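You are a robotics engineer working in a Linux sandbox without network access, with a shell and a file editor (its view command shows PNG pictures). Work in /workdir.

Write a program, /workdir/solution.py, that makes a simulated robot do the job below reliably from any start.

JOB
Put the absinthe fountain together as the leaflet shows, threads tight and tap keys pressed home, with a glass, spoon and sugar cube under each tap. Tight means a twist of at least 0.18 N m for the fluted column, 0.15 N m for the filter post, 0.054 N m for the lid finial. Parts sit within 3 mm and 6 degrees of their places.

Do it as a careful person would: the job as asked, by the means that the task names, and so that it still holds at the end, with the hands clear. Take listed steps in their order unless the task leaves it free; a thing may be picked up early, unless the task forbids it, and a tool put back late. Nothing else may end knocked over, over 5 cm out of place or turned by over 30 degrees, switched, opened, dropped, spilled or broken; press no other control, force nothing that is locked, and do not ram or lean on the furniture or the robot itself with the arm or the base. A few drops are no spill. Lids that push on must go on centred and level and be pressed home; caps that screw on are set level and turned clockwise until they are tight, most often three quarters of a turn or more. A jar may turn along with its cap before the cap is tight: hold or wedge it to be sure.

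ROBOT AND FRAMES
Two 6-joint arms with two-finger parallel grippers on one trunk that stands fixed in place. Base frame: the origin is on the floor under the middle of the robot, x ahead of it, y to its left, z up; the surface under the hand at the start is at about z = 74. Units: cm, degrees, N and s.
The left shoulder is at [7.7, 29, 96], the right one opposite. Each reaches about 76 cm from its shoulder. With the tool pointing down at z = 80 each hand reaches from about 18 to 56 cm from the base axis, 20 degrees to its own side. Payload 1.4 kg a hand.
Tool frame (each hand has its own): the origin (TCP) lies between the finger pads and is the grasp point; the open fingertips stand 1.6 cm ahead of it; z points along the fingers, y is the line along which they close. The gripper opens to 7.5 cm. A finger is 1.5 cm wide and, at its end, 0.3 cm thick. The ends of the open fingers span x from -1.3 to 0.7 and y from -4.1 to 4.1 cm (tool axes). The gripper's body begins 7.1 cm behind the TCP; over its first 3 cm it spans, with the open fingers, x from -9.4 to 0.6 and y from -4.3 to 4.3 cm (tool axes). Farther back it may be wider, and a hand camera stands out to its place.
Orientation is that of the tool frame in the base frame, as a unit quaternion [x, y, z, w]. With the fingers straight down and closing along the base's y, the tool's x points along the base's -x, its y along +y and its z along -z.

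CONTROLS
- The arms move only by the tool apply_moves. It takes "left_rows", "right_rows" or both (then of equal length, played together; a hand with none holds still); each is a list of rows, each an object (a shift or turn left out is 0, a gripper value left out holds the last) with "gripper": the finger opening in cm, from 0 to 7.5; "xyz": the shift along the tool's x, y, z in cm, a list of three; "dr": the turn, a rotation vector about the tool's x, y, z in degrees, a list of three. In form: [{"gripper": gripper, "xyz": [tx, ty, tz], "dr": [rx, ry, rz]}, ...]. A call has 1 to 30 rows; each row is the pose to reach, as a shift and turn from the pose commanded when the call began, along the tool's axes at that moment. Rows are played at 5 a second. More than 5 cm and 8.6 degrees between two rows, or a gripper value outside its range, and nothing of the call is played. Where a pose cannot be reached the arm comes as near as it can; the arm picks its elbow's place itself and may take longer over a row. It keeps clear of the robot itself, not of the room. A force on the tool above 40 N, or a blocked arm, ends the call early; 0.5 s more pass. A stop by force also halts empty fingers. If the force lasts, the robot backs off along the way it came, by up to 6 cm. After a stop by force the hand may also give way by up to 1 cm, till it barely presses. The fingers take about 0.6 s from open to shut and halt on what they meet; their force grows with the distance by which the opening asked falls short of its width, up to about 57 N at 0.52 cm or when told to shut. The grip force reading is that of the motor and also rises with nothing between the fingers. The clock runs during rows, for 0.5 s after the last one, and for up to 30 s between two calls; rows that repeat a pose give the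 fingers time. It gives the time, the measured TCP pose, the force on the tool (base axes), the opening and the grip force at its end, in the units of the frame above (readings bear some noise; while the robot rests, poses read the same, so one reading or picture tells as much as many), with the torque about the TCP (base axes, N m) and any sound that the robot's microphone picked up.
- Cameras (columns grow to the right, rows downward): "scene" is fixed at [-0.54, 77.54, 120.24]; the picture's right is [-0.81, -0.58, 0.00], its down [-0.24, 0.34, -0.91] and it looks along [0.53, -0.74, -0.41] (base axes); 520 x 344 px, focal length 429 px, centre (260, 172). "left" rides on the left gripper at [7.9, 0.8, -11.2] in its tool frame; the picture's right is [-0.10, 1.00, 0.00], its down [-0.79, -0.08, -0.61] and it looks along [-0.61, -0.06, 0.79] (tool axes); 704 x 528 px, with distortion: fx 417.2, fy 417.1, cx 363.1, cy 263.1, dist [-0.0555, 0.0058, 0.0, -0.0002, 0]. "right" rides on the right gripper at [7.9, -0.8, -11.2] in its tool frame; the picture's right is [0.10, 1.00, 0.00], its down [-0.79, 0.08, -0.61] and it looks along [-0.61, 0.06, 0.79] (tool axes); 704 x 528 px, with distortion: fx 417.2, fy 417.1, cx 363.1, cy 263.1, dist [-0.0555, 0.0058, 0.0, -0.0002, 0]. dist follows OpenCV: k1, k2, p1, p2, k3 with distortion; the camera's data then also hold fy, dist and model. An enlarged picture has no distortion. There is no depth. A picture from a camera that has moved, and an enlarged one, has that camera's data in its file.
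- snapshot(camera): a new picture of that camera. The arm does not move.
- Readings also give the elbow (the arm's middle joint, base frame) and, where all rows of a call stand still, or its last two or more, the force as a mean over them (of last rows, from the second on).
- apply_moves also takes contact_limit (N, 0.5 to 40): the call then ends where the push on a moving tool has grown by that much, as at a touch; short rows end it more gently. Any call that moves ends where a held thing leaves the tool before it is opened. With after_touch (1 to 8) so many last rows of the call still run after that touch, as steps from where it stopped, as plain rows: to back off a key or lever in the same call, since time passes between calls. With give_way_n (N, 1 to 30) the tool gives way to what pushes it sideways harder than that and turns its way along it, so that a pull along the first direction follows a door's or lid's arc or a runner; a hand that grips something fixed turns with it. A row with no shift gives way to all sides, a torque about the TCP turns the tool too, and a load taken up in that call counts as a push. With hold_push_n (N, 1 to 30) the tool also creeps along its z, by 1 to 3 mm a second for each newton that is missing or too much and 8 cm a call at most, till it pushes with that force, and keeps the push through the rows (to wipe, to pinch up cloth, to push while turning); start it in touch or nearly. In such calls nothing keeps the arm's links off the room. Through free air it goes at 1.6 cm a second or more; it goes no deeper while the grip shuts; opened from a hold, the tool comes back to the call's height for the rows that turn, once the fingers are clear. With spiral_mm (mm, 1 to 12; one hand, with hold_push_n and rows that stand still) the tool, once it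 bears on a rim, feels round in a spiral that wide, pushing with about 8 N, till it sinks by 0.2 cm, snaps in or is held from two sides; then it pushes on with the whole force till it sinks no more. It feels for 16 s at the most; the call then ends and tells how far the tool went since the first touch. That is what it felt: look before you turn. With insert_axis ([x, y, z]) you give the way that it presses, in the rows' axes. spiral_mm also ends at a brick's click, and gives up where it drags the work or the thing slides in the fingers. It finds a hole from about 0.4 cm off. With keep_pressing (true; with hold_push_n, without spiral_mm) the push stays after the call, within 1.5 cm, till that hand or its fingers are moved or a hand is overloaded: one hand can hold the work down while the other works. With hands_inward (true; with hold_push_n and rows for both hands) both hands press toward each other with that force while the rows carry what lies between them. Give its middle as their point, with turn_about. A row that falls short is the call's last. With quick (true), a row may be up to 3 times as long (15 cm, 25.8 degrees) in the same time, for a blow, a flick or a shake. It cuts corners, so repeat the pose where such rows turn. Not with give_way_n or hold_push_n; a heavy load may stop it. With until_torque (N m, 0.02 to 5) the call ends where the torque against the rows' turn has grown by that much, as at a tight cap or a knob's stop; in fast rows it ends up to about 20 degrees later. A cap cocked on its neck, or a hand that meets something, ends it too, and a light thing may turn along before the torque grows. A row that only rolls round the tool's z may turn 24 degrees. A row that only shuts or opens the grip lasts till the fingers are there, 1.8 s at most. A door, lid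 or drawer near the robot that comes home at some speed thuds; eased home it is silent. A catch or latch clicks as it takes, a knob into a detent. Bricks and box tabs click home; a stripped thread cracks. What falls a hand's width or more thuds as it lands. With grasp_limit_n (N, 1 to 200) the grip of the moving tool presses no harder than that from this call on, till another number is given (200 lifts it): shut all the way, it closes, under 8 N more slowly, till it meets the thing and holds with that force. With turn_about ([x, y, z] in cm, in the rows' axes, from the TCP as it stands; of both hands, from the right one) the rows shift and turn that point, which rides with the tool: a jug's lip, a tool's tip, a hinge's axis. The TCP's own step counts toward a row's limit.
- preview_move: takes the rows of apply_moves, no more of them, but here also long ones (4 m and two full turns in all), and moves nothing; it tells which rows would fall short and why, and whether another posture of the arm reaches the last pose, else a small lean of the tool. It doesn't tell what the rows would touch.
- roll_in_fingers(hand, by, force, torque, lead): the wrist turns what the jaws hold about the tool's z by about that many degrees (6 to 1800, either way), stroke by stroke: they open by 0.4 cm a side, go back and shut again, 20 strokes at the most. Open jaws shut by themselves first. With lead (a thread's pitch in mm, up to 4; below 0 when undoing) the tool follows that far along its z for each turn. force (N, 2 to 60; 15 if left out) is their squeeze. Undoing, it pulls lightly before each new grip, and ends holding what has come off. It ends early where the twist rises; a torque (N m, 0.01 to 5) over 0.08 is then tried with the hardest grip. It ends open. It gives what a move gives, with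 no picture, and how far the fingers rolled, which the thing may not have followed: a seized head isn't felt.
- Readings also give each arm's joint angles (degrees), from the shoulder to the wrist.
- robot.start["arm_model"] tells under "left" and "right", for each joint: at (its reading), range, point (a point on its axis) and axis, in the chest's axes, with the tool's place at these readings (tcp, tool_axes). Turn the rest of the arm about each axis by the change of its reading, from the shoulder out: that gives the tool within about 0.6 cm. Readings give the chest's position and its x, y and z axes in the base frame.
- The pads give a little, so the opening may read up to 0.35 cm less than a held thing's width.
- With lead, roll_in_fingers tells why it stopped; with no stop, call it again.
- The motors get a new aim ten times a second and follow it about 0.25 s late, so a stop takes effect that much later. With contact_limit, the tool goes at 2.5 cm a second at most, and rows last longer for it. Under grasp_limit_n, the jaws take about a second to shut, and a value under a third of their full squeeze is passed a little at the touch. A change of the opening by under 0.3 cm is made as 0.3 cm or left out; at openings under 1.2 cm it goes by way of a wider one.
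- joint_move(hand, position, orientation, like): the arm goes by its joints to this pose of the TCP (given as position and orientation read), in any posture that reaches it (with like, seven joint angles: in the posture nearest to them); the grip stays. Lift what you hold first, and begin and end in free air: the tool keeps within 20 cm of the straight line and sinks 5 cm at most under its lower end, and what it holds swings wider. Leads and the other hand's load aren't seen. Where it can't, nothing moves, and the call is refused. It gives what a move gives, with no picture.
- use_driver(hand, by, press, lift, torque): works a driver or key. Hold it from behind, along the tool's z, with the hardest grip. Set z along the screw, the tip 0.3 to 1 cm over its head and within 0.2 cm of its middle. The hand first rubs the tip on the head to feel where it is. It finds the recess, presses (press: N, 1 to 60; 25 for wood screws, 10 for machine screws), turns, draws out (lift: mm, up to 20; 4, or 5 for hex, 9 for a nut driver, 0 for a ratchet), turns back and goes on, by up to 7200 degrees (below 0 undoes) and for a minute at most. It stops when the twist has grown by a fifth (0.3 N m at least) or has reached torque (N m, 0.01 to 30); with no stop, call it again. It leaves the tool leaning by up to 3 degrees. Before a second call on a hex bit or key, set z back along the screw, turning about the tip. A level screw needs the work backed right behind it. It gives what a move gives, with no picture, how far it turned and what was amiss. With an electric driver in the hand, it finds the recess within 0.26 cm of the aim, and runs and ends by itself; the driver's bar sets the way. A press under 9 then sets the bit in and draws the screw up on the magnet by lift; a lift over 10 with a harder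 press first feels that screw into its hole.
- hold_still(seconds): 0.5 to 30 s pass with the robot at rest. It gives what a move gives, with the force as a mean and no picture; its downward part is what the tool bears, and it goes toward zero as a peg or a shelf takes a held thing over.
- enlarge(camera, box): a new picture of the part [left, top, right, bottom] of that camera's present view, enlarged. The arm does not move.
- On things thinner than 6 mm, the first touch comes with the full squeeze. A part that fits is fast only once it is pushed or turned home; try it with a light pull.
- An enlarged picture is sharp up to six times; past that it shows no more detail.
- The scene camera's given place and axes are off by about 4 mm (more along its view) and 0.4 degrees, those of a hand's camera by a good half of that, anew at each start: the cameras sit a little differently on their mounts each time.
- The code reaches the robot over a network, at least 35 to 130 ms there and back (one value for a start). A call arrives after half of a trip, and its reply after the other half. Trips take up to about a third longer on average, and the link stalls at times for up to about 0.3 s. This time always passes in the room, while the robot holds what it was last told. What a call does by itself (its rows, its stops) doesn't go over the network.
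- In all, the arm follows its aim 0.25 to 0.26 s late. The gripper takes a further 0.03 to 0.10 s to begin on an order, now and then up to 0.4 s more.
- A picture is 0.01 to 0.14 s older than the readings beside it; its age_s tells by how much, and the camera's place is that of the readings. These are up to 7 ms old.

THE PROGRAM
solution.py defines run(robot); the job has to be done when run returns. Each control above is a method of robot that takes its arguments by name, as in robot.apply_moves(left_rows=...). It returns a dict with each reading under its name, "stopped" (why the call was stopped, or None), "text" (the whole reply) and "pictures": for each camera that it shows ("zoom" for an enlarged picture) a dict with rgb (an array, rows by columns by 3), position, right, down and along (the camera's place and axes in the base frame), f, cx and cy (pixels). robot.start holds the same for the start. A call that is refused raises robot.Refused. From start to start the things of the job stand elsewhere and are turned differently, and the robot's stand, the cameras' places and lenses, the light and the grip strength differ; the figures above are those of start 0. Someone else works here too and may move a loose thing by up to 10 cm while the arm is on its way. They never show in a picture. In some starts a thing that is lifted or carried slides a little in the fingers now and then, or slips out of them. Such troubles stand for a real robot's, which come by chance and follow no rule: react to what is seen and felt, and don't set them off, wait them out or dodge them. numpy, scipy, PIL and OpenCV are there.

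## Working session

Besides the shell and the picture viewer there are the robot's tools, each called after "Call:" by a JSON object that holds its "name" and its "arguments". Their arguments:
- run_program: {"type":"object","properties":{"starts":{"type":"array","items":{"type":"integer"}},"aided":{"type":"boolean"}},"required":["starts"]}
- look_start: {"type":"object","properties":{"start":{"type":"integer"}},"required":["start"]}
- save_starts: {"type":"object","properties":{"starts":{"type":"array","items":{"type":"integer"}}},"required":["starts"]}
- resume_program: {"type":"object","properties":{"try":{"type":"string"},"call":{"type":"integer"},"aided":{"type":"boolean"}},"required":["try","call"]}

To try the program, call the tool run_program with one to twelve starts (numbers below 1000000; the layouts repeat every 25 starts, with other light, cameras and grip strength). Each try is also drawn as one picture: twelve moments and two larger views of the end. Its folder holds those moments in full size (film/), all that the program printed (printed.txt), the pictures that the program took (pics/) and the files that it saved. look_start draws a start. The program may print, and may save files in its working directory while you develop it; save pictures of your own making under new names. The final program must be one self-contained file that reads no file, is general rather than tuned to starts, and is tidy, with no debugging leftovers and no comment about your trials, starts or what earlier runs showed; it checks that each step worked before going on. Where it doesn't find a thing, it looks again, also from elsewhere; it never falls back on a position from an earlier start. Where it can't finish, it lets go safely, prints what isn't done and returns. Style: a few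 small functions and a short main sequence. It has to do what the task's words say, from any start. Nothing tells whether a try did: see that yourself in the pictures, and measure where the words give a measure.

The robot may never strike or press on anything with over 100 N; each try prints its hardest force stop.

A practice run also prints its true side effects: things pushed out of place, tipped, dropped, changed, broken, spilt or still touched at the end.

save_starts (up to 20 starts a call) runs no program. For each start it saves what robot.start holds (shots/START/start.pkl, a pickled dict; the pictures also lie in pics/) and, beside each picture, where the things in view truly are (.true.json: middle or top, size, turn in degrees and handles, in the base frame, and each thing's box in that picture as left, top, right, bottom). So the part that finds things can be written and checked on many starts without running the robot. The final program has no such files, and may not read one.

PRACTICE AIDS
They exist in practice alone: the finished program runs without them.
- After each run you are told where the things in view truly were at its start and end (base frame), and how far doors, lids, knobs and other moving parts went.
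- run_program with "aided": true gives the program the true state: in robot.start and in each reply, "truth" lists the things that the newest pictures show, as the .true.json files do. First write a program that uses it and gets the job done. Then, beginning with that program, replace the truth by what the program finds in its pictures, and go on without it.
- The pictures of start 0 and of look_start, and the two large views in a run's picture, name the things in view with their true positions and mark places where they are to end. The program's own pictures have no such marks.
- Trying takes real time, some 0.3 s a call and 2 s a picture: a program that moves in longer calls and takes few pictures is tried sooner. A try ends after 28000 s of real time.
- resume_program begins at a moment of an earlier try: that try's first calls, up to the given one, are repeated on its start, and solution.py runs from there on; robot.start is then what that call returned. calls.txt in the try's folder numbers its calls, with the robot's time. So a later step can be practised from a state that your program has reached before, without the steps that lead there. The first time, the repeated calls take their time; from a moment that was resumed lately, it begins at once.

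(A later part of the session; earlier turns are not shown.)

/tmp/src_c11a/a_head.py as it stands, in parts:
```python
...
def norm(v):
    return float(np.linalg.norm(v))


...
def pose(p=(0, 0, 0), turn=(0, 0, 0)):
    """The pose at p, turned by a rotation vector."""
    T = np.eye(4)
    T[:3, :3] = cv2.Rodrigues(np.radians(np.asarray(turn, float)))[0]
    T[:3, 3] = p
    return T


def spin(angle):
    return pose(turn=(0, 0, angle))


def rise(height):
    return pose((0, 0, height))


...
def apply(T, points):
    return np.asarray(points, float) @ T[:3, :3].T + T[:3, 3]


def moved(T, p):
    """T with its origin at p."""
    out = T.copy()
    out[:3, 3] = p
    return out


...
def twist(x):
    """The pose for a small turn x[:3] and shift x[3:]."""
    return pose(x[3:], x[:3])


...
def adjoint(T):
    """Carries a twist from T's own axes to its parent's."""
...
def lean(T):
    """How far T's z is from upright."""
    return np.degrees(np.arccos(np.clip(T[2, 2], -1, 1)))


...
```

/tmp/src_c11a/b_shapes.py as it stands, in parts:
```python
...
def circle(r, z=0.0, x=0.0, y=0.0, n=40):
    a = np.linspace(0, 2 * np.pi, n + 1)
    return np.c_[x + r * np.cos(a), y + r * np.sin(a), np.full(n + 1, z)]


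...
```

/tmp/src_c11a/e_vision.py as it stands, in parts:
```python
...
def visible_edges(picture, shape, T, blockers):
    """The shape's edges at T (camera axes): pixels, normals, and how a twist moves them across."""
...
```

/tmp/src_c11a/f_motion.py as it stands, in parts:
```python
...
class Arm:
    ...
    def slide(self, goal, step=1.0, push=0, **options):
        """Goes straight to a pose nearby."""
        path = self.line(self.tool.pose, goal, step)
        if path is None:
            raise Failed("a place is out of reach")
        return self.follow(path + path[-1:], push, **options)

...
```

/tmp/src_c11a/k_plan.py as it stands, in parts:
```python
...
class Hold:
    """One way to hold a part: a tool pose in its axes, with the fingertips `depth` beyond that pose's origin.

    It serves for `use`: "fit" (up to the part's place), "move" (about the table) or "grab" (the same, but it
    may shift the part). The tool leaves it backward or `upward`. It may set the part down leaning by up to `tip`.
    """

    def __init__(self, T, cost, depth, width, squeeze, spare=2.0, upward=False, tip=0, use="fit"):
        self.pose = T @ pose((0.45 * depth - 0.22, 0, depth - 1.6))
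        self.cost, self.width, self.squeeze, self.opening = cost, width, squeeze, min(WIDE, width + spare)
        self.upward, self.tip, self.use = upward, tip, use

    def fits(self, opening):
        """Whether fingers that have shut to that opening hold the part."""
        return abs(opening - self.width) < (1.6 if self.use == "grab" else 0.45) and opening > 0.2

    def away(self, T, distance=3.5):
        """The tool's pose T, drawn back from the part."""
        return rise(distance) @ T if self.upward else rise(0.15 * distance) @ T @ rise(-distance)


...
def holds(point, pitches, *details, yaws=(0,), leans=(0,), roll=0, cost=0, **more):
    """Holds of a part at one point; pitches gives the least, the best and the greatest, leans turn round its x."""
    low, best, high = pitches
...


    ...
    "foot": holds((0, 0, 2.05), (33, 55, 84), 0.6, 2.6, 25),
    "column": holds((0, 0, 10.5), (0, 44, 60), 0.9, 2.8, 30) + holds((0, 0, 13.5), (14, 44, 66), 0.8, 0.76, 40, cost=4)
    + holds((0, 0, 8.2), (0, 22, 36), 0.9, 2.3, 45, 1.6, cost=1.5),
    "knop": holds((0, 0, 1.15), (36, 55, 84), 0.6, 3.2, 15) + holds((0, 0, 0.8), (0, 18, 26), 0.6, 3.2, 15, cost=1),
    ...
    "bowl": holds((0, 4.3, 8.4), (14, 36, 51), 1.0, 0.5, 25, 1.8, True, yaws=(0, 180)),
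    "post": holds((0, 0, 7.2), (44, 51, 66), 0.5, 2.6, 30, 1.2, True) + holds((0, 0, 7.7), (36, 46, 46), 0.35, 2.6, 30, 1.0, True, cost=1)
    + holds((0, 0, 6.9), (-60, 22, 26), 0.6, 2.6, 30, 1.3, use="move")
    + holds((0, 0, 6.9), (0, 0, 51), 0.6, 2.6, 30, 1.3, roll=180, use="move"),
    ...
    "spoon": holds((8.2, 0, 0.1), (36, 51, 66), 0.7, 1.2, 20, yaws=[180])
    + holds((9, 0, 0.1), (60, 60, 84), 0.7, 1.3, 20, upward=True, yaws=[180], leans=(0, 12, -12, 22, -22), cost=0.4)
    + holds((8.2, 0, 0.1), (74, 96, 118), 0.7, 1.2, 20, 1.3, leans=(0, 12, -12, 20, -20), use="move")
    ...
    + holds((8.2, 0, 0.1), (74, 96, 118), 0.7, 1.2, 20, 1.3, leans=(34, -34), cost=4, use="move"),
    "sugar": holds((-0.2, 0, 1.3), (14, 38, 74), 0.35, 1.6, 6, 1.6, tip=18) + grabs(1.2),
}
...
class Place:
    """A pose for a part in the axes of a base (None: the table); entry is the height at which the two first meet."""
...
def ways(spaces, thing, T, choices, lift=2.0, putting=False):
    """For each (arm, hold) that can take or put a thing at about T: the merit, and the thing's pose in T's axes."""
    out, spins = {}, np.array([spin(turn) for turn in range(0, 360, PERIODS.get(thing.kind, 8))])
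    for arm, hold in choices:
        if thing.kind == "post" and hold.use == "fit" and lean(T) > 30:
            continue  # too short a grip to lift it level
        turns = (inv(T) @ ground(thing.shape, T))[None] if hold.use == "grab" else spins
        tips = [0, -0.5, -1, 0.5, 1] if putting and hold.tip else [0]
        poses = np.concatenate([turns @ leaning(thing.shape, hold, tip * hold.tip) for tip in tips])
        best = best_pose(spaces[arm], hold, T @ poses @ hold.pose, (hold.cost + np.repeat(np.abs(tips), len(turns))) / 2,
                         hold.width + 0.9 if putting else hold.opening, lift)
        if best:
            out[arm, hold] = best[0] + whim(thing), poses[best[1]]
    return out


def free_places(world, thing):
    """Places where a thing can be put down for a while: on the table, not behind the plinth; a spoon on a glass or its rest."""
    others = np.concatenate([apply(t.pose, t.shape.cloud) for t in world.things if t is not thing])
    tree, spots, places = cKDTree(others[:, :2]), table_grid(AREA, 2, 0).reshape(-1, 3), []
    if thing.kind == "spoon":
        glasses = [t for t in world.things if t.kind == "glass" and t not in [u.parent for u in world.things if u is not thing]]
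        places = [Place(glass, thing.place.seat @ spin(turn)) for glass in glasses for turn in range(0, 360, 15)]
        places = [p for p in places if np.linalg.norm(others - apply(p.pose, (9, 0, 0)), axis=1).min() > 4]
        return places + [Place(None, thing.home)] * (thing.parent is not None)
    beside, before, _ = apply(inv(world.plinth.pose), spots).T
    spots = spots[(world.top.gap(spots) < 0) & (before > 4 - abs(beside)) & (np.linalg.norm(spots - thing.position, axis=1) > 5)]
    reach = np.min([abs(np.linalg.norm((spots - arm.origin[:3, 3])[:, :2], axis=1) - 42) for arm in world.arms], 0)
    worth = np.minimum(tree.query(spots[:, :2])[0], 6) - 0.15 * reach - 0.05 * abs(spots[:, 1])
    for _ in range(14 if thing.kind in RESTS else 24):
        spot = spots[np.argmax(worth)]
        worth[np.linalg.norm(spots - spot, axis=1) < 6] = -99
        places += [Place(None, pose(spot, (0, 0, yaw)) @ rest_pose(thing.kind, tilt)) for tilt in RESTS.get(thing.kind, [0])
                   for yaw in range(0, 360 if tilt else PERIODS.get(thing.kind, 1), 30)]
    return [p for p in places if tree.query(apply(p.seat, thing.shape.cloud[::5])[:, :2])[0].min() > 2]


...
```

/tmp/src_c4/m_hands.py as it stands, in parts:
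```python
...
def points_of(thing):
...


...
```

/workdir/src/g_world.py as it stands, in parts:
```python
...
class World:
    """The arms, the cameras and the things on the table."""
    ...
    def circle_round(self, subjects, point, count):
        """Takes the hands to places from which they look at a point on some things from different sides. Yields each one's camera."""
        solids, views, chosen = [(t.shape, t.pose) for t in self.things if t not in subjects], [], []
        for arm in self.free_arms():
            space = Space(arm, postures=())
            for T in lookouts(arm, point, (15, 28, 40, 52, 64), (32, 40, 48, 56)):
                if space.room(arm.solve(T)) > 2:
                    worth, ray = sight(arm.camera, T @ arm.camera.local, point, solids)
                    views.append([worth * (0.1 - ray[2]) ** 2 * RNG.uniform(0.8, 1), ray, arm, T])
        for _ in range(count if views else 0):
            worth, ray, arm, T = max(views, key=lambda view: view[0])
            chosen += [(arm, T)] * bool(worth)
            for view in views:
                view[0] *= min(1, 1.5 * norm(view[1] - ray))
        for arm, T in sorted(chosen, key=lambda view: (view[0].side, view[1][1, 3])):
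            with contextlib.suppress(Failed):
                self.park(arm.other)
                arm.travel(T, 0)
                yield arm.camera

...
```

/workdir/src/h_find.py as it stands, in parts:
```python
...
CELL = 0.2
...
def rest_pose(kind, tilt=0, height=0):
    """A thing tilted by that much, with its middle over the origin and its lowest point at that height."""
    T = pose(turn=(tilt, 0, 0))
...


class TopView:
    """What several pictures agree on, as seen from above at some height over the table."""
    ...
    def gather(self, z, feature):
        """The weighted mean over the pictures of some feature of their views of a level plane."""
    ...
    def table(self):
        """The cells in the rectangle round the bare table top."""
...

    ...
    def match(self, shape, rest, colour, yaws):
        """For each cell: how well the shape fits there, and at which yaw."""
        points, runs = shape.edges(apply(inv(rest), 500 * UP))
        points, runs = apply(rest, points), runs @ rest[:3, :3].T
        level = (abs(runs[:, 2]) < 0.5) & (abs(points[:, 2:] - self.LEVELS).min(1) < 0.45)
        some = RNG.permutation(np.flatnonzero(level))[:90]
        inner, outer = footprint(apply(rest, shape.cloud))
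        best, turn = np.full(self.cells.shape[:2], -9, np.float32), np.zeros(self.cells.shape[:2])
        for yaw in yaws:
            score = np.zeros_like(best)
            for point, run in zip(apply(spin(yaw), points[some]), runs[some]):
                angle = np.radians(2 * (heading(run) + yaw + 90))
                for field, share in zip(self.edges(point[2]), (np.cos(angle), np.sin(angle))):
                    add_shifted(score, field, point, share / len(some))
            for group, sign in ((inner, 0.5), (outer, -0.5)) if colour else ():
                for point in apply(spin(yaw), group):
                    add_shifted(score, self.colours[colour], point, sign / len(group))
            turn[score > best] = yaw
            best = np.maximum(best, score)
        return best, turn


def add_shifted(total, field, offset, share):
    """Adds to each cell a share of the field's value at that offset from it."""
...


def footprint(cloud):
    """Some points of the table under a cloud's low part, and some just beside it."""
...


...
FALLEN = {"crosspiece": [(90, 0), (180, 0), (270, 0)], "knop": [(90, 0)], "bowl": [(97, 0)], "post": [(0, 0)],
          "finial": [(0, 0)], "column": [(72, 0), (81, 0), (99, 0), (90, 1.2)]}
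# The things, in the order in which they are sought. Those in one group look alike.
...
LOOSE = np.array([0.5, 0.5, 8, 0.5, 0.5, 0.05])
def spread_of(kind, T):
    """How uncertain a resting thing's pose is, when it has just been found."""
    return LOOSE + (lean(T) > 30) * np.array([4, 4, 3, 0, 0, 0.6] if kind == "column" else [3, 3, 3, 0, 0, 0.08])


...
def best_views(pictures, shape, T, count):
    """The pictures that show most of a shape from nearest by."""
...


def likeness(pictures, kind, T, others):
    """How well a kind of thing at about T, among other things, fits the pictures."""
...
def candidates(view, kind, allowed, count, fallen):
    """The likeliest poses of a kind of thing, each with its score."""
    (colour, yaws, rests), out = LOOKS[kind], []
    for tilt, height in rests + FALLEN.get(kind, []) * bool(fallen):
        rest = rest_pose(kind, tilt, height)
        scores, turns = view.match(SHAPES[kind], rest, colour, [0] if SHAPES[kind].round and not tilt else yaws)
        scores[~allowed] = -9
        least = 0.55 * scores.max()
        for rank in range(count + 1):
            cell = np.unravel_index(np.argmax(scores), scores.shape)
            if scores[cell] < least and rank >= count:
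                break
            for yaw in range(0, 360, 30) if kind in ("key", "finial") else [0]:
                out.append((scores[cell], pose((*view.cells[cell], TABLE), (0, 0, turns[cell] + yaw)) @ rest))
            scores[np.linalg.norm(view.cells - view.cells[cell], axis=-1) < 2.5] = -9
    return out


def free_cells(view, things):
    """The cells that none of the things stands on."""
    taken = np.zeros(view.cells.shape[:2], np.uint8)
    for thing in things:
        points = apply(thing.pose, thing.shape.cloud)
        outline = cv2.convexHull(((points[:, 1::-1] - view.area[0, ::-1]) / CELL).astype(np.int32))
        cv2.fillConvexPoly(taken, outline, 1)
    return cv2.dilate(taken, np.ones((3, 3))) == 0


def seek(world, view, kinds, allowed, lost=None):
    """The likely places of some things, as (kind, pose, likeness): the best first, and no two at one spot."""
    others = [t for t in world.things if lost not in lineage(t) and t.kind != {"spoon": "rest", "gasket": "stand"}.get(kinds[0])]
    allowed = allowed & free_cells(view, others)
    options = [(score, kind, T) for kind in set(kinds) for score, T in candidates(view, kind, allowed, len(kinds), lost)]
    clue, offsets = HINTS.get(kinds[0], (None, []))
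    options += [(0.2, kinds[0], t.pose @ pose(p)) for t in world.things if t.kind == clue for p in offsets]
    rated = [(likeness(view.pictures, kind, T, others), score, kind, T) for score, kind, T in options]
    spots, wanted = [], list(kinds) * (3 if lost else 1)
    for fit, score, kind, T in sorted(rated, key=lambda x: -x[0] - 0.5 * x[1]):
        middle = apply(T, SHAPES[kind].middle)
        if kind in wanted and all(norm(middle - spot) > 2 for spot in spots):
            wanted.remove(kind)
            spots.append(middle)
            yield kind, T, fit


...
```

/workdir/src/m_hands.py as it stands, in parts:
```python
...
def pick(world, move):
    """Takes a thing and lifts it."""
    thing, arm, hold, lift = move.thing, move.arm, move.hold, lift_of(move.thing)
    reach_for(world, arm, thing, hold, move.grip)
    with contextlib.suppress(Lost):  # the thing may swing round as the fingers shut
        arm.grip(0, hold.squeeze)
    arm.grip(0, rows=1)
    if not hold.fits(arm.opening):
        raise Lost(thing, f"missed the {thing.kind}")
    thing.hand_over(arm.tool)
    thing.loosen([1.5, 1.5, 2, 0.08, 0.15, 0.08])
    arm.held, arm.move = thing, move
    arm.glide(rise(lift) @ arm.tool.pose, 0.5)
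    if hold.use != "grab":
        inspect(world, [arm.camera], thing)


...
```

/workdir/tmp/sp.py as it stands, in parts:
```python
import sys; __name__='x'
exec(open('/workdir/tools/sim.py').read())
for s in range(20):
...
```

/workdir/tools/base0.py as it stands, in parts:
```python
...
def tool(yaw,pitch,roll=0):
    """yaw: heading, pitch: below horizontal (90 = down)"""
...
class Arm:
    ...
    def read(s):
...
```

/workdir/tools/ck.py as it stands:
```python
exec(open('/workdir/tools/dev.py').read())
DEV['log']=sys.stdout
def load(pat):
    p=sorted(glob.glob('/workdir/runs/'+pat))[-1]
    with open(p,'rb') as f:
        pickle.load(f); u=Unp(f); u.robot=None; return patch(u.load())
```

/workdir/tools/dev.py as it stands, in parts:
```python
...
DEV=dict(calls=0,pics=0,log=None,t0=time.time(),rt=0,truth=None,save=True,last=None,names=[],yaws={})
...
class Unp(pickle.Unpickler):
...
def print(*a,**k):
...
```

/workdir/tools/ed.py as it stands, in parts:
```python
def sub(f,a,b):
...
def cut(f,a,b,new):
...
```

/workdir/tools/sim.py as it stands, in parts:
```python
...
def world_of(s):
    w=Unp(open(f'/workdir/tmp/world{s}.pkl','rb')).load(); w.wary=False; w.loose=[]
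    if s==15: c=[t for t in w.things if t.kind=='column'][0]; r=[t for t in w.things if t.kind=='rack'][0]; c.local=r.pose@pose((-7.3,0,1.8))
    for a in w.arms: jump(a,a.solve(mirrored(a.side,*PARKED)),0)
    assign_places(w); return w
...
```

```bash
cd /workdir; export OMP_NUM_THREADS=1 OPENBLAS_NUM_THREADS=1; grep -E "TRUTH tap|MISHAP|seek cross" runs/037_start7/log.txt | head -12 | cut -c1-140; ls runs/037_start7/*.pkl | paste -sd' '; cat > tmp/f15b.py <<'E'
exec(open('/workdir/tools/ck.py').read())
u=Unp(open('runs/044_start15/again_130.pkl','rb')); u.robot=None; w,pics,area,lost=u.load()
view=TopView(pics,area); others=[t for t in w.things if t is not lost]; free=free_cells(view,others)&view.table()
ims=[]
near=np.linalg.norm(view.cells-(36,26.7),axis=-1)<1.5
for tilt,h in((90,0),(90,1.2),(94,1)):
    rest=rest_pose('column',tilt,h); sc,turn=view.match(SHAPES['column'],rest,None,range(0,360,6))
    c=np.unravel_index(np.argmax(np.where(near,sc,-9)),sc.shape); T=pose((*view.cells[c],TABLE),(0,0,turn[c]))@rest
    print(tilt,h,'true',view.cells[c].round(1),turn[c],'%.2f'%sc[c],free[c],'best %.2f'%sc[free].max(),'like %.2f'%likeness(pics,'column',T,others))
    ims.append(np.dstack([np.clip(sc*600,0,255)*np.where(free,1,.4)]+[np.clip(sc*600,0,255)]*2).astype(np.uint8)[::-1,::-1])
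g=view.gather(2.0,lambda i:i); ims[2]=np.clip(np.exp(g)*110,0,255).astype(np.uint8)[::-1,::-1,::-1]
cv2.imwrite('/tmp/m.png',np.hstack(ims[1:]))
u=Unp(open('runs/037_start7/again_244.pkl','rb')); u.robot=None; w,pics,area,lost=u.load()
cv2.imwrite('/tmp/m2.png',np.hstack([cv2.resize(p.rgb[...,::-1],None,fx=.5,fy=.5) for p in pics[:4]])); print(area,len(pics))
E
python3 tmp/f15b.py
```

```text
[225]   TRUTH tap crosspiece [20.2, 6.5, 75.7] -68.0 90 [70.6, 80.8]
[225] MISHAP a thing slipped from the fingers ['attempt', 'mount', 'mount', 'carry', 'deliver', 'insert', 'approach', 'travel', 'follow', 'p
[244] seek crosspiece [19.94  7.36 74.  ] 0.16 5
[251] seek crosspiece [37.14 12.76 74.  ] 0.15 5
[299] seek crosspiece [19.8  7.6 74. ] 0.22 20
[304] seek crosspiece [38.   1.8 74. ] 0.19 20
[348] seek crosspiece [37.8 10.6 74. ] 0.19 19
[353] seek crosspiece [ 63.8 -13.   74. ] 0.15 19
[374] seek crosspiece [ 64.06 -11.94  74.  ] 0.23 5
[380] seek crosspiece [ 64.66 -15.94  74.  ] 0.23 5
[427] seek crosspiece [37.6  3.  74. ] 0.19 20
[432] seek crosspiece [ 64.  -12.2  74. ] 0.16 20
runs/037_start7/again_244.pkl runs/037_start7/again_299.pkl runs/037_start7/again_348.pkl runs/037_start7/again_374.pkl runs/037_start7/again_427.pkl runs/037_start7/again_478.pkl runs/037_start7/again_501.pkl runs/037_start7/again_548.pkl runs/037_start7/again_599.pkl runs/037_start7/again_625.pkl runs/037_start7/again_675.pkl runs/037_start7/again_726.pkl runs/037_start7/ck_column_120.pkl runs/037_start7/ck_columndone_179.pkl runs/037_start7/ck_foot_90.pkl runs/037_start7/ck_knop_212.pkl runs/037_start7/ck_stock_61.pkl runs/037_start7/first.pkl
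90 0 true [35.2 27.4] 96.0 0.35 True best 0.49 like 0.41
90 1.2 true [34.6 26.4] 90.0 0.35 True best 0.42 like 0.42
94 1 true [35.2 26.8] 96.0 0.38 True best 0.43 like 0.46
[[ -0.66 -19.44]
 [ 47.22  28.43]] 5
```

View /tmp/m.png

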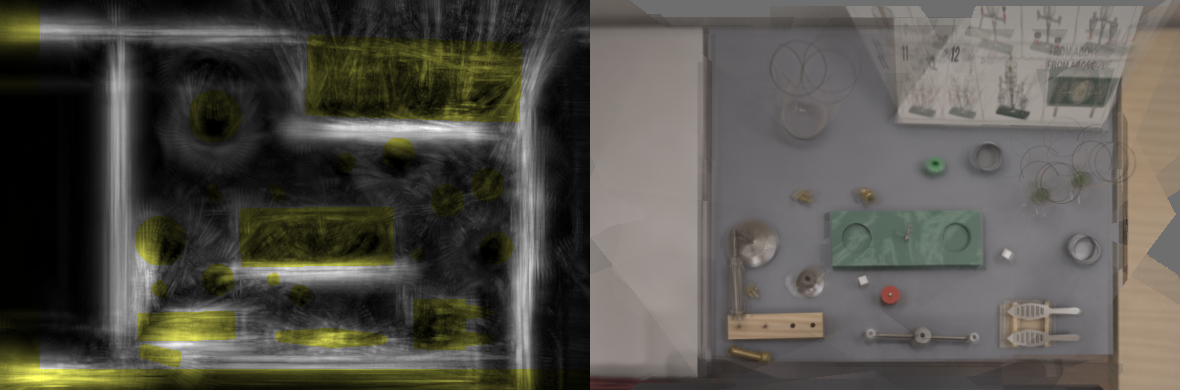

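View /tmp/m2.png

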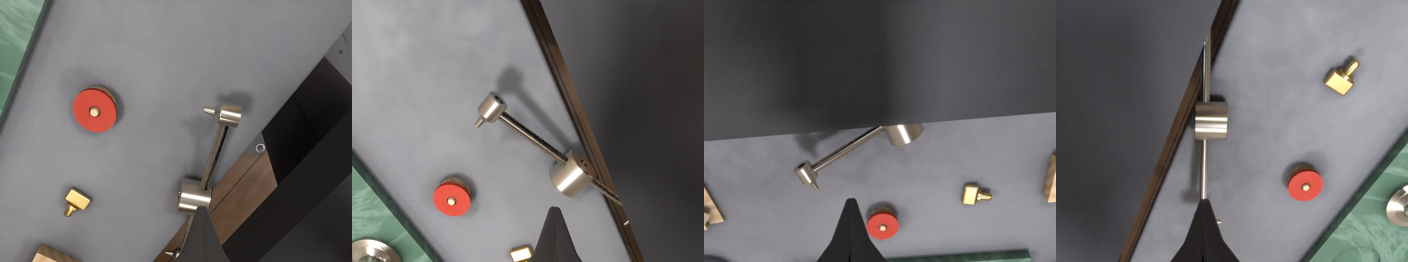

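```bash
cd /workdir; export OMP_NUM_THREADS=1 OPENBLAS_NUM_THREADS=1; python3 - <<'E'
exec(open('tools/ed.py').read())
sub('src/h_find.py','''        """For each cell: how well the shape fits there, and at which yaw."""
''','''        """For each cell: how well the shape fits there, and at which yaw. A rod doesn't fit on a line that runs on."""
''')
sub('src/h_find.py','''        inner, outer = footprint(apply(rest, shape.cloud))
''','''        inner, outer = footprint(apply(rest, shape.cloud))
        span = np.ptp(apply(rest, shape.cloud), axis=0)
''')
sub('src/h_find.py','''            turn[score > best] = yaw
''','''            if span.max() > 17 and np.median(span) < 4:
                beyond = np.zeros((2, *score.shape), np.float32)
                for total, sign in zip(beyond, (0.6, -0.6)):
                    add_shifted(total, score, apply(spin(yaw), sign * span * (span > 17)), 1)
                score -= 0.6 * beyond.max(0) * (span[2] < 17)
            turn[score > best] = yaw
''')
sub('src/h_find.py','''    return LOOSE + (lean(T) > 30) * np.array([4, 4, 3, 0, 0, 0.6] if kind == "column" else [3, 3, 3, 0, 0, 0.08])''','''    return LOOSE + (lean(T) > 30) * np.array([4, 4, 0, 0.5, 0.5, 0.5] if SHAPES[kind].radius > 8 else [3, 3, 3, 0, 0, 0.08])''')
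sub('src/h_find.py','(90, 1.2)]','(92, 1.1)]')
E
python3 tmp/f15.py 044_start15/again_130.pkl 044_start15/again_184.pkl 037_start7/again_244.pkl 037_start7/again_299.pkl 037_start7/again_348.pkl
```

```text
044_start15/again_130.pkl column [35.2 26.8 76.6] tilt 92 head 6 fit 0.44 10s
   -> [35.18 26.53 76.65] 94.3 3.6
044_start15/again_130.pkl column [ 65.8 -30.8  75.4] tilt 90 head -96 fit 0.28 10s
044_start15/again_130.pkl column [ 64.8 -23.8  76.8] tilt 81 head 96 fit 0.30 10s
044_start15/again_184.pkl column [ 65.8 -24.4  75.7] tilt 99 head 90 fit 0.26 10s
044_start15/again_184.pkl column [ 64.8 -32.4  76.8] tilt 81 head -102 fit 0.28 10s
044_start15/again_184.pkl column [ 65.6 -30.4  75.7] tilt 99 head -90 fit 0.24 10s
037_start7/again_244.pkl crosspiece [36.7  6.6 75.7] tilt 90 head 3 fit 0.22 2s
037_start7/again_244.pkl crosspiece [20.1  7.  75.7] tilt 90 head -159 fit 0.19 2s
037_start7/again_244.pkl crosspiece [37.9  9.6 75.5] tilt 180 head 6 fit 0.19 2s
037_start7/again_299.pkl crosspiece [28.8 48.  75.5] tilt 180 head -84 fit 0.24 8s
037_start7/again_299.pkl crosspiece [38.   2.  75.7] tilt 90 head -174 fit 0.23 8s
037_start7/again_299.pkl crosspiece [70.  48.  75.5] tilt 180 head -84 fit 0.21 8s
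037_start7/again_348.pkl crosspiece [38.   1.8 75.7] tilt 90 head -174 fit 0.23 8s
037_start7/again_348.pkl crosspiece [38.  10.6 75.5] tilt 180 head -3 fit 0.24 8s
037_start7/again_348.pkl crosspiece [ 65.  -16.4  75.5] tilt 0 head 0 fit 0.25 8s
```

```bash
cd /workdir; export OMP_NUM_THREADS=1 OPENBLAS_NUM_THREADS=1; cat > tmp/f7.py <<'E'
exec(open('/workdir/tools/ck.py').read())
u=Unp(open('runs/037_start7/again_244.pkl','rb')); u.robot=None; w,pics,area,lost=u.load()
others=[t for t in w.things if t is not lost]; sh=SHAPES['crosspiece']; ims=[]
for tilt in (90,270):
    T=pose((20.2,6.5,TABLE),(0,0,-68))@rest_pose('crosspiece',tilt,0); print(tilt,'%.2f'%likeness(pics,'crosspiece',T,others))
    A=adjoint(pose(sh.middle)@moved(inv(T),0)); cov=A@np.diag(np.square(spread_of('crosspiece',T)*.7))@A.T
    for p in best_views(pics,sh,T,3):
        f=Fit(p,sh,inv(p.pose)@T,cov,[],rounds=2); im=p.rgb[...,::-1].copy()
        for X,c in((inv(p.pose)@T,(0,0,255)),(f.pose,(0,255,0))):
            for u in visible_edges(p,sh,X,[])[0]: cv2.circle(im,tuple(u.astype(int)),1,c,-1)
        print('  %.2f'%f.score,f.twist.round(1)); ims.append(cv2.resize(im,None,fx=.65,fy=.65))
cv2.imwrite('/tmp/m.png',np.vstack([np.hstack(ims[:3]),np.hstack(ims[3:])]))
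E
python3 tmp/f7.py
```

```text
90 0.23
  0.19 [ 0.9  4.7  1.7  0.1  0.  -0.2]
  0.29 [ 0.4 -5.1  2.4 -0.4 -0.1 -0.1]
  0.18 [ 2.3 -6.1  1.6 -0.2 -0.1  0.7]
270 0.20
  0.20 [-0.6  0.3  3.3 -0.4 -0.1  0. ]
  0.19 [ 3.2  6.  -1.6 -0.2  0.1 -1. ]
  0.24 [-3.   2.   2.9 -0.1 -0.4  0. ]
```

View /tmp/m.png

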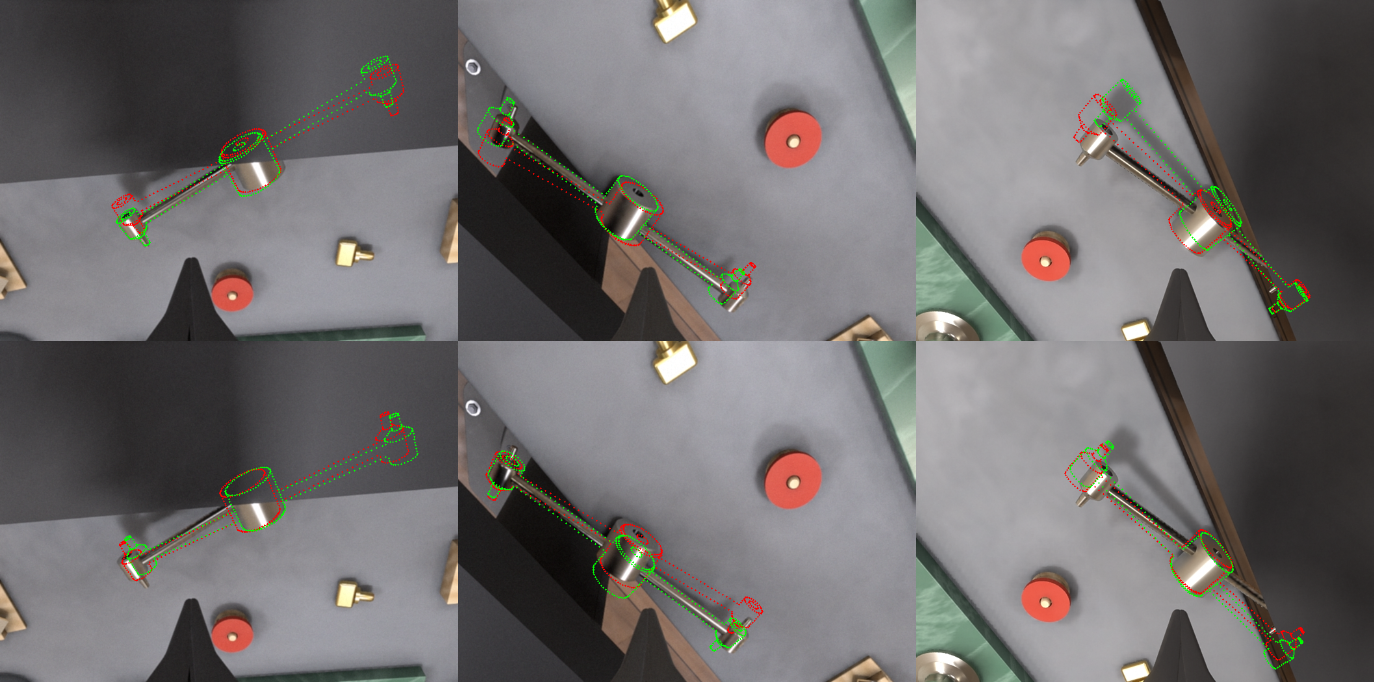

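```bash
cd /workdir; export OMP_NUM_THREADS=1 OPENBLAS_NUM_THREADS=1; python3 - <<'E'
exec(open('tools/ed.py').read())
sub('src/h_find.py','[4, 4, 0, 0.5, 0.5, 0.5]','[7, 7, 0, 0.4, 0.4, 0.5]')
sub('src/g_world.py','''        solids, views, chosen = [(t.shape, t.pose) for t in self.things if t not in subjects], [], []
''','''        solids, views, chosen = [(t.shape, t.pose) for t in self.things if t not in subjects] + [(SLAB, np.eye(4))], [], []
''')
sub('src/h_find.py','''        for rank in range(count + 1):
            cell = np.unravel_index(np.argmax(scores), scores.shape)
            if scores[cell] < least and rank >= count:
                break
''','''        for rank in range(count + (4 if fallen else 1)):
            cell = np.unravel_index(np.argmax(scores), scores.shape)
            if scores[cell] < least and rank >= count:
                break
''')
sub('src/h_find.py','''            scores[np.linalg.norm(view.cells - view.cells[cell], axis=-1) < 2.5] = -9
''','''            scores[np.linalg.norm(view.cells - view.cells[cell], axis=-1) < 2.5] = -9
            scores[covered(view, [apply(out[-1][1], SHAPES[kind].cloud)])] = -9
''')
cut('src/h_find.py','def free_cells(view, things):','def seek(','''def covered(view, clouds):
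    """The cells that some clouds of points stand on."""
    taken = np.zeros(view.cells.shape[:2], np.uint8)
    for points in clouds:
        outline = cv2.convexHull(((points[:, 1::-1] - view.area[0, ::-1]) / CELL).astype(np.int32))
        cv2.fillConvexPoly(taken, outline, 1)
    return cv2.dilate(taken, np.ones((3, 3))) > 0


''')
sub('src/h_find.py','allowed & free_cells(view, others)','allowed & ~covered(view, [apply(t.pose, t.shape.cloud) for t in others])')
E
grep -n "def seek" src/h_find.py; python3 tmp/f15.py 044_start15/again_130.pkl 044_start15/again_184.pkl 037_start7/again_244.pkl 037_start7/again_299.pkl | grep -v "fit 0.[12]"; ls tools tmp | paste -sd' '
```

```text
247:def seek(world, view, kinds, allowed, lost=None):
044_start15/again_130.pkl column [35.2 26.8 76.6] tilt 92 head 6 fit 0.47 13s
   -> [35.18 26.53 76.65] 94.3 3.6
044_start15/again_184.pkl column [35.2 26.8 76.6] tilt 92 head 6 fit 0.47 12s
   -> [35.17 26.55 76.61] 94.0 3.5
tmp: a.png al align.pkl b.png b1.py boot.py c.png crop.py cy.py det.py det.txt det0.pkl det0.png det1.pkl det1.png det10.pkl det10.png det11.pkl det11.png det12.pkl det12.png det13.pkl det13.png det14.pkl det14.png det15.pkl det15.png det16.pkl det16.png det18.pkl det18.png det19.pkl det19.png det2.pkl det2.png det3.pkl det3.png det34.pkl det34.png det4.pkl det4.png det42.pkl det42.png det5.pkl det5.png det6.pkl det6.png det7.pkl det7.png det8.pkl det8.png dev_all.py exp14.py f15.py f15b.py f7.py fail14.pkl fail15.pkl fail4.pkl fail8.pkl g1.py g2.py id.py id2.py k1.py k2.py l8.png l8.py m.jpg m.png m2.png maps.py mask_left.png mask_right.png p0.txt p1.txt p2.txt pl1.py plan.py reach.py s1.py s6.py sc0.png sc1.png simA.txt simB.txt slab.py slide.py sp.py sp2.py st.py su.py su2.py surv.py t1.py top.py top2.py tri.py trk.py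 tx.py w1.py w2.py w3.py why1.py wide.py world0.pkl world1.pkl world10.pkl world11.pkl world12.pkl world13.pkl world14.pkl world15.pkl world16.pkl world17.pkl world18.pkl world19.pkl world2.pkl world3.pkl world4.pkl world5.pkl world6.pkl world7.pkl world8.pkl world9.pkl y1.py y14.png y15.png y2.py y3.png y4.png  tools: __pycache__ align.py ba.py ba2.py base0.py brief.sh build.py cal.py camfit.py ck.py dev.py ed.py fake.py geo0.py jt.py kfit.py kfit2.py kin0.py lib.py mont.py nav0.py off.py rec.py rect.py seg.sh sf.py sim.py trace.py trace_j.py why.py
```

```bash
cd /workdir; export OMP_NUM_THREADS=1 OPENBLAS_NUM_THREADS=1; ls runs/*/first.pkl | sed 's/runs.//; s/.first.pkl//' | paste -sd' '; cat > tools/restock.py <<'E'
# re-run take_stock on saved first surveys and compare with that run's stock checkpoint
import sys; A=sys.argv[1:]
exec(open('/workdir/tools/ck.py').read())
DEV['log']=open('/dev/null','w'); DEV['save']=False
World.look=lambda *a:None
for r in A:
    u=Unp(open('/workdir/runs/%s/first.pkl'%r,'rb')); u.robot=None; w,pics=u.load(); w.cameras=[]; t0=time.time()
    _take_stock(w,pics); del pics
    try: ref=load(r+'/ck_stock*')
    except IndexError: print(r,'no ref'); continue
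    bad=[]
    for t in w.things:
        d=min(norm(t.centre-o.centre)+abs(lean(t.pose)-lean(o.pose))/30 for o in ref.things if o.kind==t.kind)
        if d>.6: bad.append('%s %.1f%s'%(t.kind,d,'?'*getattr(t,'doubtful',0)))
    print(r,'%.0fs'%(time.time()-t0),bad,flush=True)
E
(python3 tools/restock.py 037_start0 037_start1 037_start3 037_start5 037_start7 037_start9 041_start10 041_start16 041_start17 041_start18 044_start4 044_start6 044_start11 044_start12 044_start13 044_start14 044_start19 > tmp/restock.txt 2>&1 &) ; sed -n 1,123p src/a_head.py | grep -n -E "^def |^class |^[A-Z_, ]+ =" ; grep -n "FINGER_BALLS =" -B12 -A6 src/c_arm.py
```

```text
037_start0 037_start1 037_start3 037_start5 037_start7 037_start9 041_start10 041_start11 041_start12 041_start13 041_start14 041_start16 041_start17 041_start18 043_start14 044_start11 044_start12 044_start13 044_start14 044_start15 044_start19 044_start4 044_start6
17:RNG = np.random.default_rng(0)
18:TABLE = 74.0
19:UP = np.array([0.0, 0.0, 1.0])
22:class Failed(Exception):
26:class Lost(Failed):
34:class Blocked(Failed):
38:class Resisted(Failed):
44:def norm(v):
48:def unit(v):
52:def pose(p=(0, 0, 0), turn=(0, 0, 0)):
54:    T = np.eye(4)
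60:def spin(angle):
64:def rise(height):
68:def inv(T):
75:def apply(T, points):
79:def moved(T, p):
86:def turn_of(T):
90:def twist(x):
95:def untwist(T):
99:def adjoint(T):
102:    A = np.zeros((6, 6))
108:def heading(v):
112:def wrap(angle, period=360):
116:def lean(T):
121:def aimed(p, yaw, pitch, roll=0):
90-    """Points over a hull's surface, each with the room that it needs."""
91-    points = thinned(hull.surface(step / 2), step)
92-    return np.c_[np.r_[points, hull.hull.points], np.full(len(points) + len(hull.hull.points), radius)]
93-
94-
95-FINGERS = {s: Shape(bulk=finger_hulls(s), step=2) for s in (1, -1)}
96-PALM = Shape(bulk=[box((-9.4, 1), (-4.3, 4.3), (-10.5, -6.2), 5), rod((-4.4, 0, -10), (-4.4, 0, -20), 2.9)], step=2)
97-STALK = Shape(bulk=[rod((-1.5, 0, -12), (8, 0, -12), 0.7),
98-                    Hull([(8.7 + x, y, -11.9 + z) for x, z in ((1.7, 0), (0, 1.7), (-1.7, 0), (0, -1.7)) for y in (-2, 2)], 5)],
99-              step=2)
100-LINKS = {1: Shape(bulk=[rod((2, 0, -8), (2, 0, 28), 4.5)], step=4), 2: Shape(bulk=[rod((0, 0, 29), (28, 0, 32.4), 4)], step=4),
101-         3: Shape(bulk=[rod((26.5, 0, 34), (26.5, 0, 25), 3.6), rod((29, 0, 25), (36.3, 0, 25), 3.2)], step=3)}
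102:FINGER_BALLS = np.concatenate([balls(h, *x) for h, x in zip(FINGERS[1].solids, ((0.45, 0), (0.7, 0.1), (1.4, 0.4)))])
103-PALM_BALLS = np.concatenate([balls(h, 1.6, 0.5) for h in PALM.solids + STALK.solids])
104-LINK_BALLS = {k: np.concatenate([balls(h, 2.2, 0.8) for h in LINKS[k].solids]) for k in (2, 3)}
```

```bash
cd /workdir; export OMP_NUM_THREADS=1 OPENBLAS_NUM_THREADS=1; python3 - <<'E'
exec(open('tools/ed.py').read())
cut('src/k_plan.py','''    + holds((9, 0, 0.1)''','''    "sugar": holds(''','''    + holds((9, 0, 0.1), (60, 60, 84), 0.7, 1.3, 20, upward=True, yaws=[180], leans=(0, 12, -12), cost=0.4)
    + holds((8.2, 0, 0.1), (74, 96, 118), 0.7, 1.2, 20, 1.3, leans=(0, 12, -12), use="move")
    + holds((5.7, 0, 0.1), (66, 96, 118), 0.7, 1.0, 20, 1.2, leans=(0, 12, -12, 20, -20), cost=1, use="move")
    + holds((0, 0, 0.1), (55, 84, 108), 0.7, 3.3, 20, 1.2, yaws=(0, 180), leans=(0, 10, -10), cost=2, use="move")
    + holds((8.2, 0, 0.1), (74, 96, 118), 0.7, 1.2, 20, 1.3, leans=(34, -34), cost=9, use="move")
    + holds((6.5, 0, 0.1), (55, 84, 96), 0.15, 1.1, 20, 1.3, yaws=(0, 180), cost=4, use="move"),
''')
cut('src/k_plan.py','''        places = [p for p in places if np.linalg.norm(others''','''    beside, before''','''        places += [Place(None, t.home) for t in world.things if t.kind == "spoon"]
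        taken = np.r_[others, apply(thing.pose, [(9, 0, 0)])]
        return [p for p in places if np.linalg.norm(taken - apply(p.pose, (9, 0, 0)), axis=1).min() > 3]
''')
sub('src/k_plan.py','''        if thing.kind == "post" and hold.use == "fit" and lean(T) > 30:
            continue  # too short a grip to lift it level
''','''        if hold.short and lean(T) > 30:
            continue
''')
sub('src/k_plan.py','''It may set the part down leaning by up to `tip`.
    """

    def __init__(self, T, cost, depth, width, squeeze, spare=2.0, upward=False, tip=0, use="fit"):''','''It may set the part down leaning by up to `tip`.
    A `short` grip can't keep a long part level.
    """

    def __init__(self, T, cost, depth, width, squeeze, spare=2.0, upward=False, tip=0, use="fit", short=False):''')
sub('src/k_plan.py','self.upward, self.tip, self.use = upward, tip, use','self.upward, self.tip, self.use, self.short = upward, tip, use, short')
sub('src/k_plan.py','''    "column": holds((0, 0, 10.5), (0, 44, 60), 0.9, 2.8, 30) + holds((0, 0, 13.5), (14, 44, 66), 0.8, 0.76, 40, cost=4)
    + holds((0, 0, 8.2), (0, 22, 36), 0.9, 2.3, 45, 1.6, cost=1.5),''','''    "column": holds((0, 0, 10.5), (0, 44, 60), 0.9, 2.8, 30, short=True)
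    + holds((0, 0, 13.5), (14, 44, 66), 0.8, 0.76, 40, cost=4, short=True)
    + holds((0, 0, 8.2), (0, 22, 36), 0.9, 2.3, 45, 1.6, cost=1.5),''')
sub('src/k_plan.py','''    "post": holds((0, 0, 7.2), (44, 51, 66), 0.5, 2.6, 30, 1.2, True) + holds((0, 0, 7.7), (36, 46, 46), 0.35, 2.6, 30, 1.0, True, cost=1)
''','''    "post": holds((0, 0, 7.2), (44, 51, 66), 0.5, 2.6, 30, 1.2, True, short=True)
    + holds((0, 0, 7.7), (36, 46, 46), 0.35, 2.6, 30, 1.0, True, cost=1, short=True)
''')
sub('src/m_hands.py','''    with contextlib.suppress(Lost):  # the thing may swing''','''    if points_of(thing)[:, 2].max() < TABLE + 0.5:  # so flat a thing is only caught by fingertips on the table
        arm.slide(rise(-0.25) @ arm.tool.pose, 0.2)
    with contextlib.suppress(Lost):  # the thing may swing''')
sub('tools/sim.py','''c.local=r.pose@pose((-7.3,0,1.8))''','''c.local=pose((35.18,26.53,TABLE),(0,0,93.6))@rest_pose('column',94.3,1.1)''')
E
python3 tools/sim.py 14 15 4; cat tmp/restock.txt
```

```text
14 OK 55s | cros:l65/-3> post:l22/-3> key:lG/-5> spoo:r58/-3 spoo:r65/-9> suga:rG/-5>
15 OK 104s !!  found no way to move the post next_move ;x2 suga:l48/-2> | post:l-0/-4> post:l38/-0> fini:lG/-4> key:l-18/-4> sauc:r48/-3> spoo:r84/-2>x2
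4 OK 69s post:l26/-4> | colu:r40/-5 cros:r65/-3> fini:lG/-4> key:l-25/-5> spoo:r77/-5>
037_start0 18s []
037_start1 18s []
037_start3 19s []
Traceback (most recent call last):
  File "/workdir/tools/restock.py", line 14, in <module>
    if d>.6: bad.append('%s %.1f%s'%(t.kind,d,'?'*getattr(t,'doubtful',0)))
                                              ~~~^~~~~~~~~~~~~~~~~~~~~~~~
TypeError: can't multiply sequence by non-int of type 'numpy.bool'
```

```bash
cd /workdir; export OMP_NUM_THREADS=1 OPENBLAS_NUM_THREADS=1
sed -i "s/'?'\*getattr(t,'doubtful',0)/'?'*int(getattr(t,'doubtful',0))/" tools/restock.py; pgrep -af restock; (python3 tools/restock.py 037_start5 037_start7 037_start9 041_start10 041_start16 041_start17 041_start18 044_start4 044_start6 044_start11 044_start12 044_start13 044_start14 044_start19 > tmp/restock.txt 2>&1 &) ; V=1 python3 tools/sim.py 15 | head -14
```

```text
!!  found no way to move the post next_move ;
!!  found no way to move the post next_move ;
suga:l48/-2>
|
foot:l55/-0
colu:l14/-2
knop:r66/-0
cros:l48/-0
gask:l51/-1
bowl:l36/-0
post:l-0/-4>
post:l38/-0>
post:l51/-0
lid:r42/-0Traceback (most recent call last):
  File "/workdir/tools/sim.py", line 55, in <module>
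    for s in map(int,sys.argv[1:]): go(s)
                                    ~~^^^
  File "/workdir/tools/sim.py", line 50, in go
    try: clear_ways(w); say('|'); assemble(w); [w.park(a) for a in w.arms]; res='OK'
                                  ~~~~~~~~^^^
  File "/workdir/src/r_job.py", line 161, in assemble
    if attempt(world, mount, world.loose[0]):
       ~~~~~~~^^^^^^^^^^^^^^^^^^^^^^^^^^^^^^
  File "/workdir/src/r_job.py", line 131, in attempt
    return step(world, part)
  File "/workdir/src/r_job.py", line 71, in mount
    carry(world, next_move(world, part))
    ~~~~~^^^^^^^^^^^^^^^^^^^^^^^^^^^^^^^
  File "/workdir/tools/sim.py", line 34, in carry
    if V or p.merit<-2.5 or p.place is not p.thing.place: say(tag)
                                                          ~~~^^^^^
  File "/workdir/tools/sim.py", line 7, in say
    if V: print(*a,flush=True)
          ~~~~~^^^^^^^^^^^^^^^
  File "/workdir/tools/sim.py", line 42, in print
    if a[0]!='Trouble:': _print(*a,**k)
                         ~~~~~~^^^^^^^^
BrokenPipeError: [Errno 32] Broken pipe
Exception ignored on flushing sys.stdout:
BrokenPipeError: [Errno 32] Broken pipe
```

View /workdir/runs/044_start13/film.png

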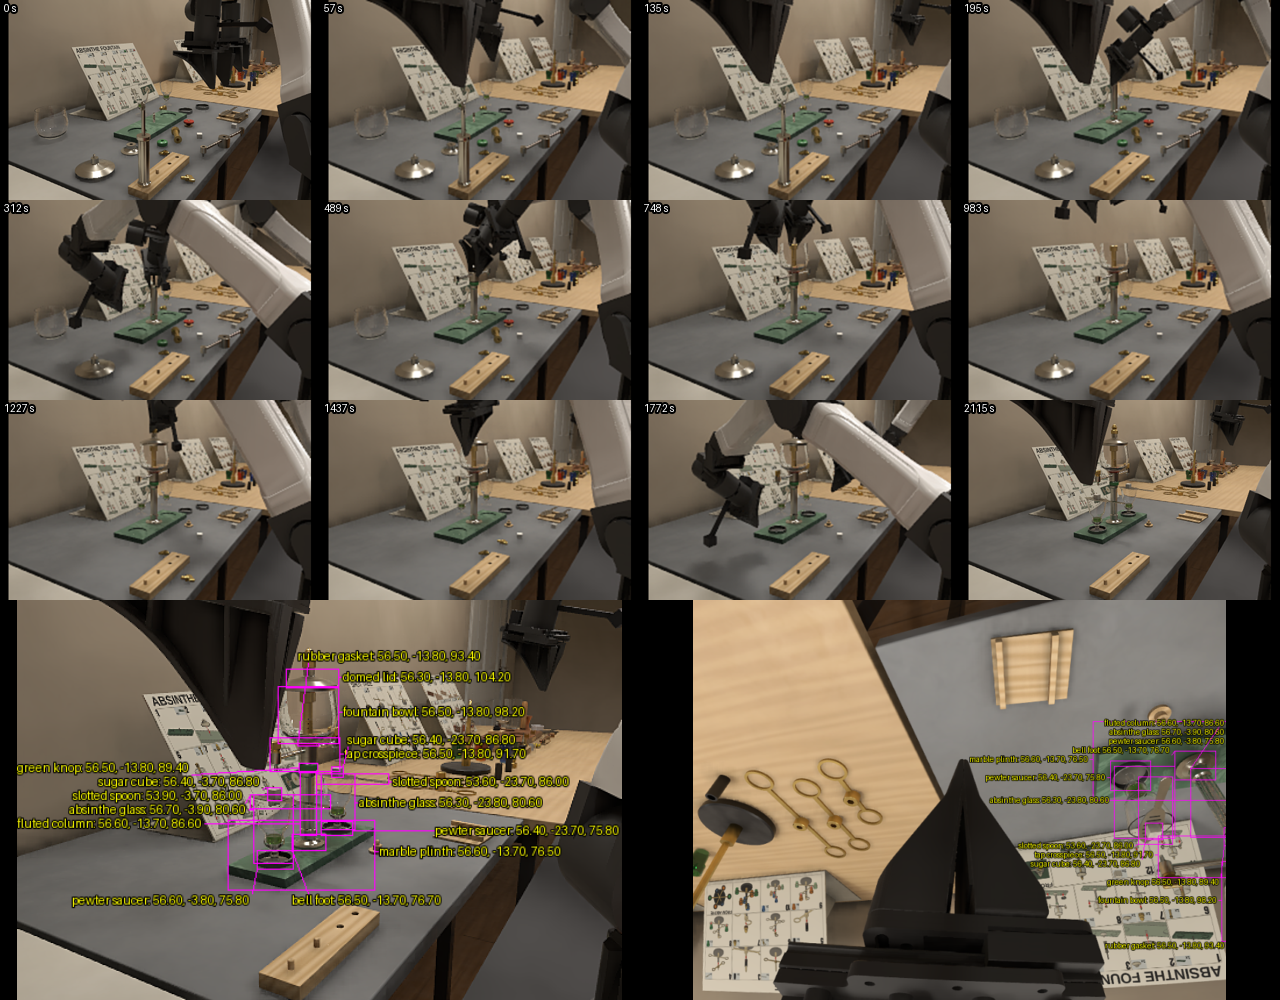

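```bash
cd /workdir; cat tmp/restock.txt; ls runs/044_start13 | grep -v pkl; cat tmp/l8.py
```

```text
037_start5 18s ['leaflet 1.2']
037_start7 17s []
037_start9 17s []
041_start10 18s ['leaflet 4.9']
calls.txt
film
film.png
joints.txt
log.txt
ov
pics
printed.txt
solution.py
import sys; sys.argv=sys.argv[:1]
exec(open('/workdir/tools/sim.py').read().split("if __name__")[0]); exec(open('/workdir/tools/why.py').read())
w=world_of(8)
for t in w.things: print(t.kind,t.position.round(1),round(lean(t.pose)),round(heading(ground(t.shape,t.pose)[:3,0])))
for t in w.things:
    if t.kind in('key','crosspiece'): explain(w,t,t.pose,n=4)
c=[t for t in w.things if t.kind=='crosspiece'][0]
explain(w,c,c.place.pose,c.place.base,True)
draw(w,'tmp/l8.png')
```

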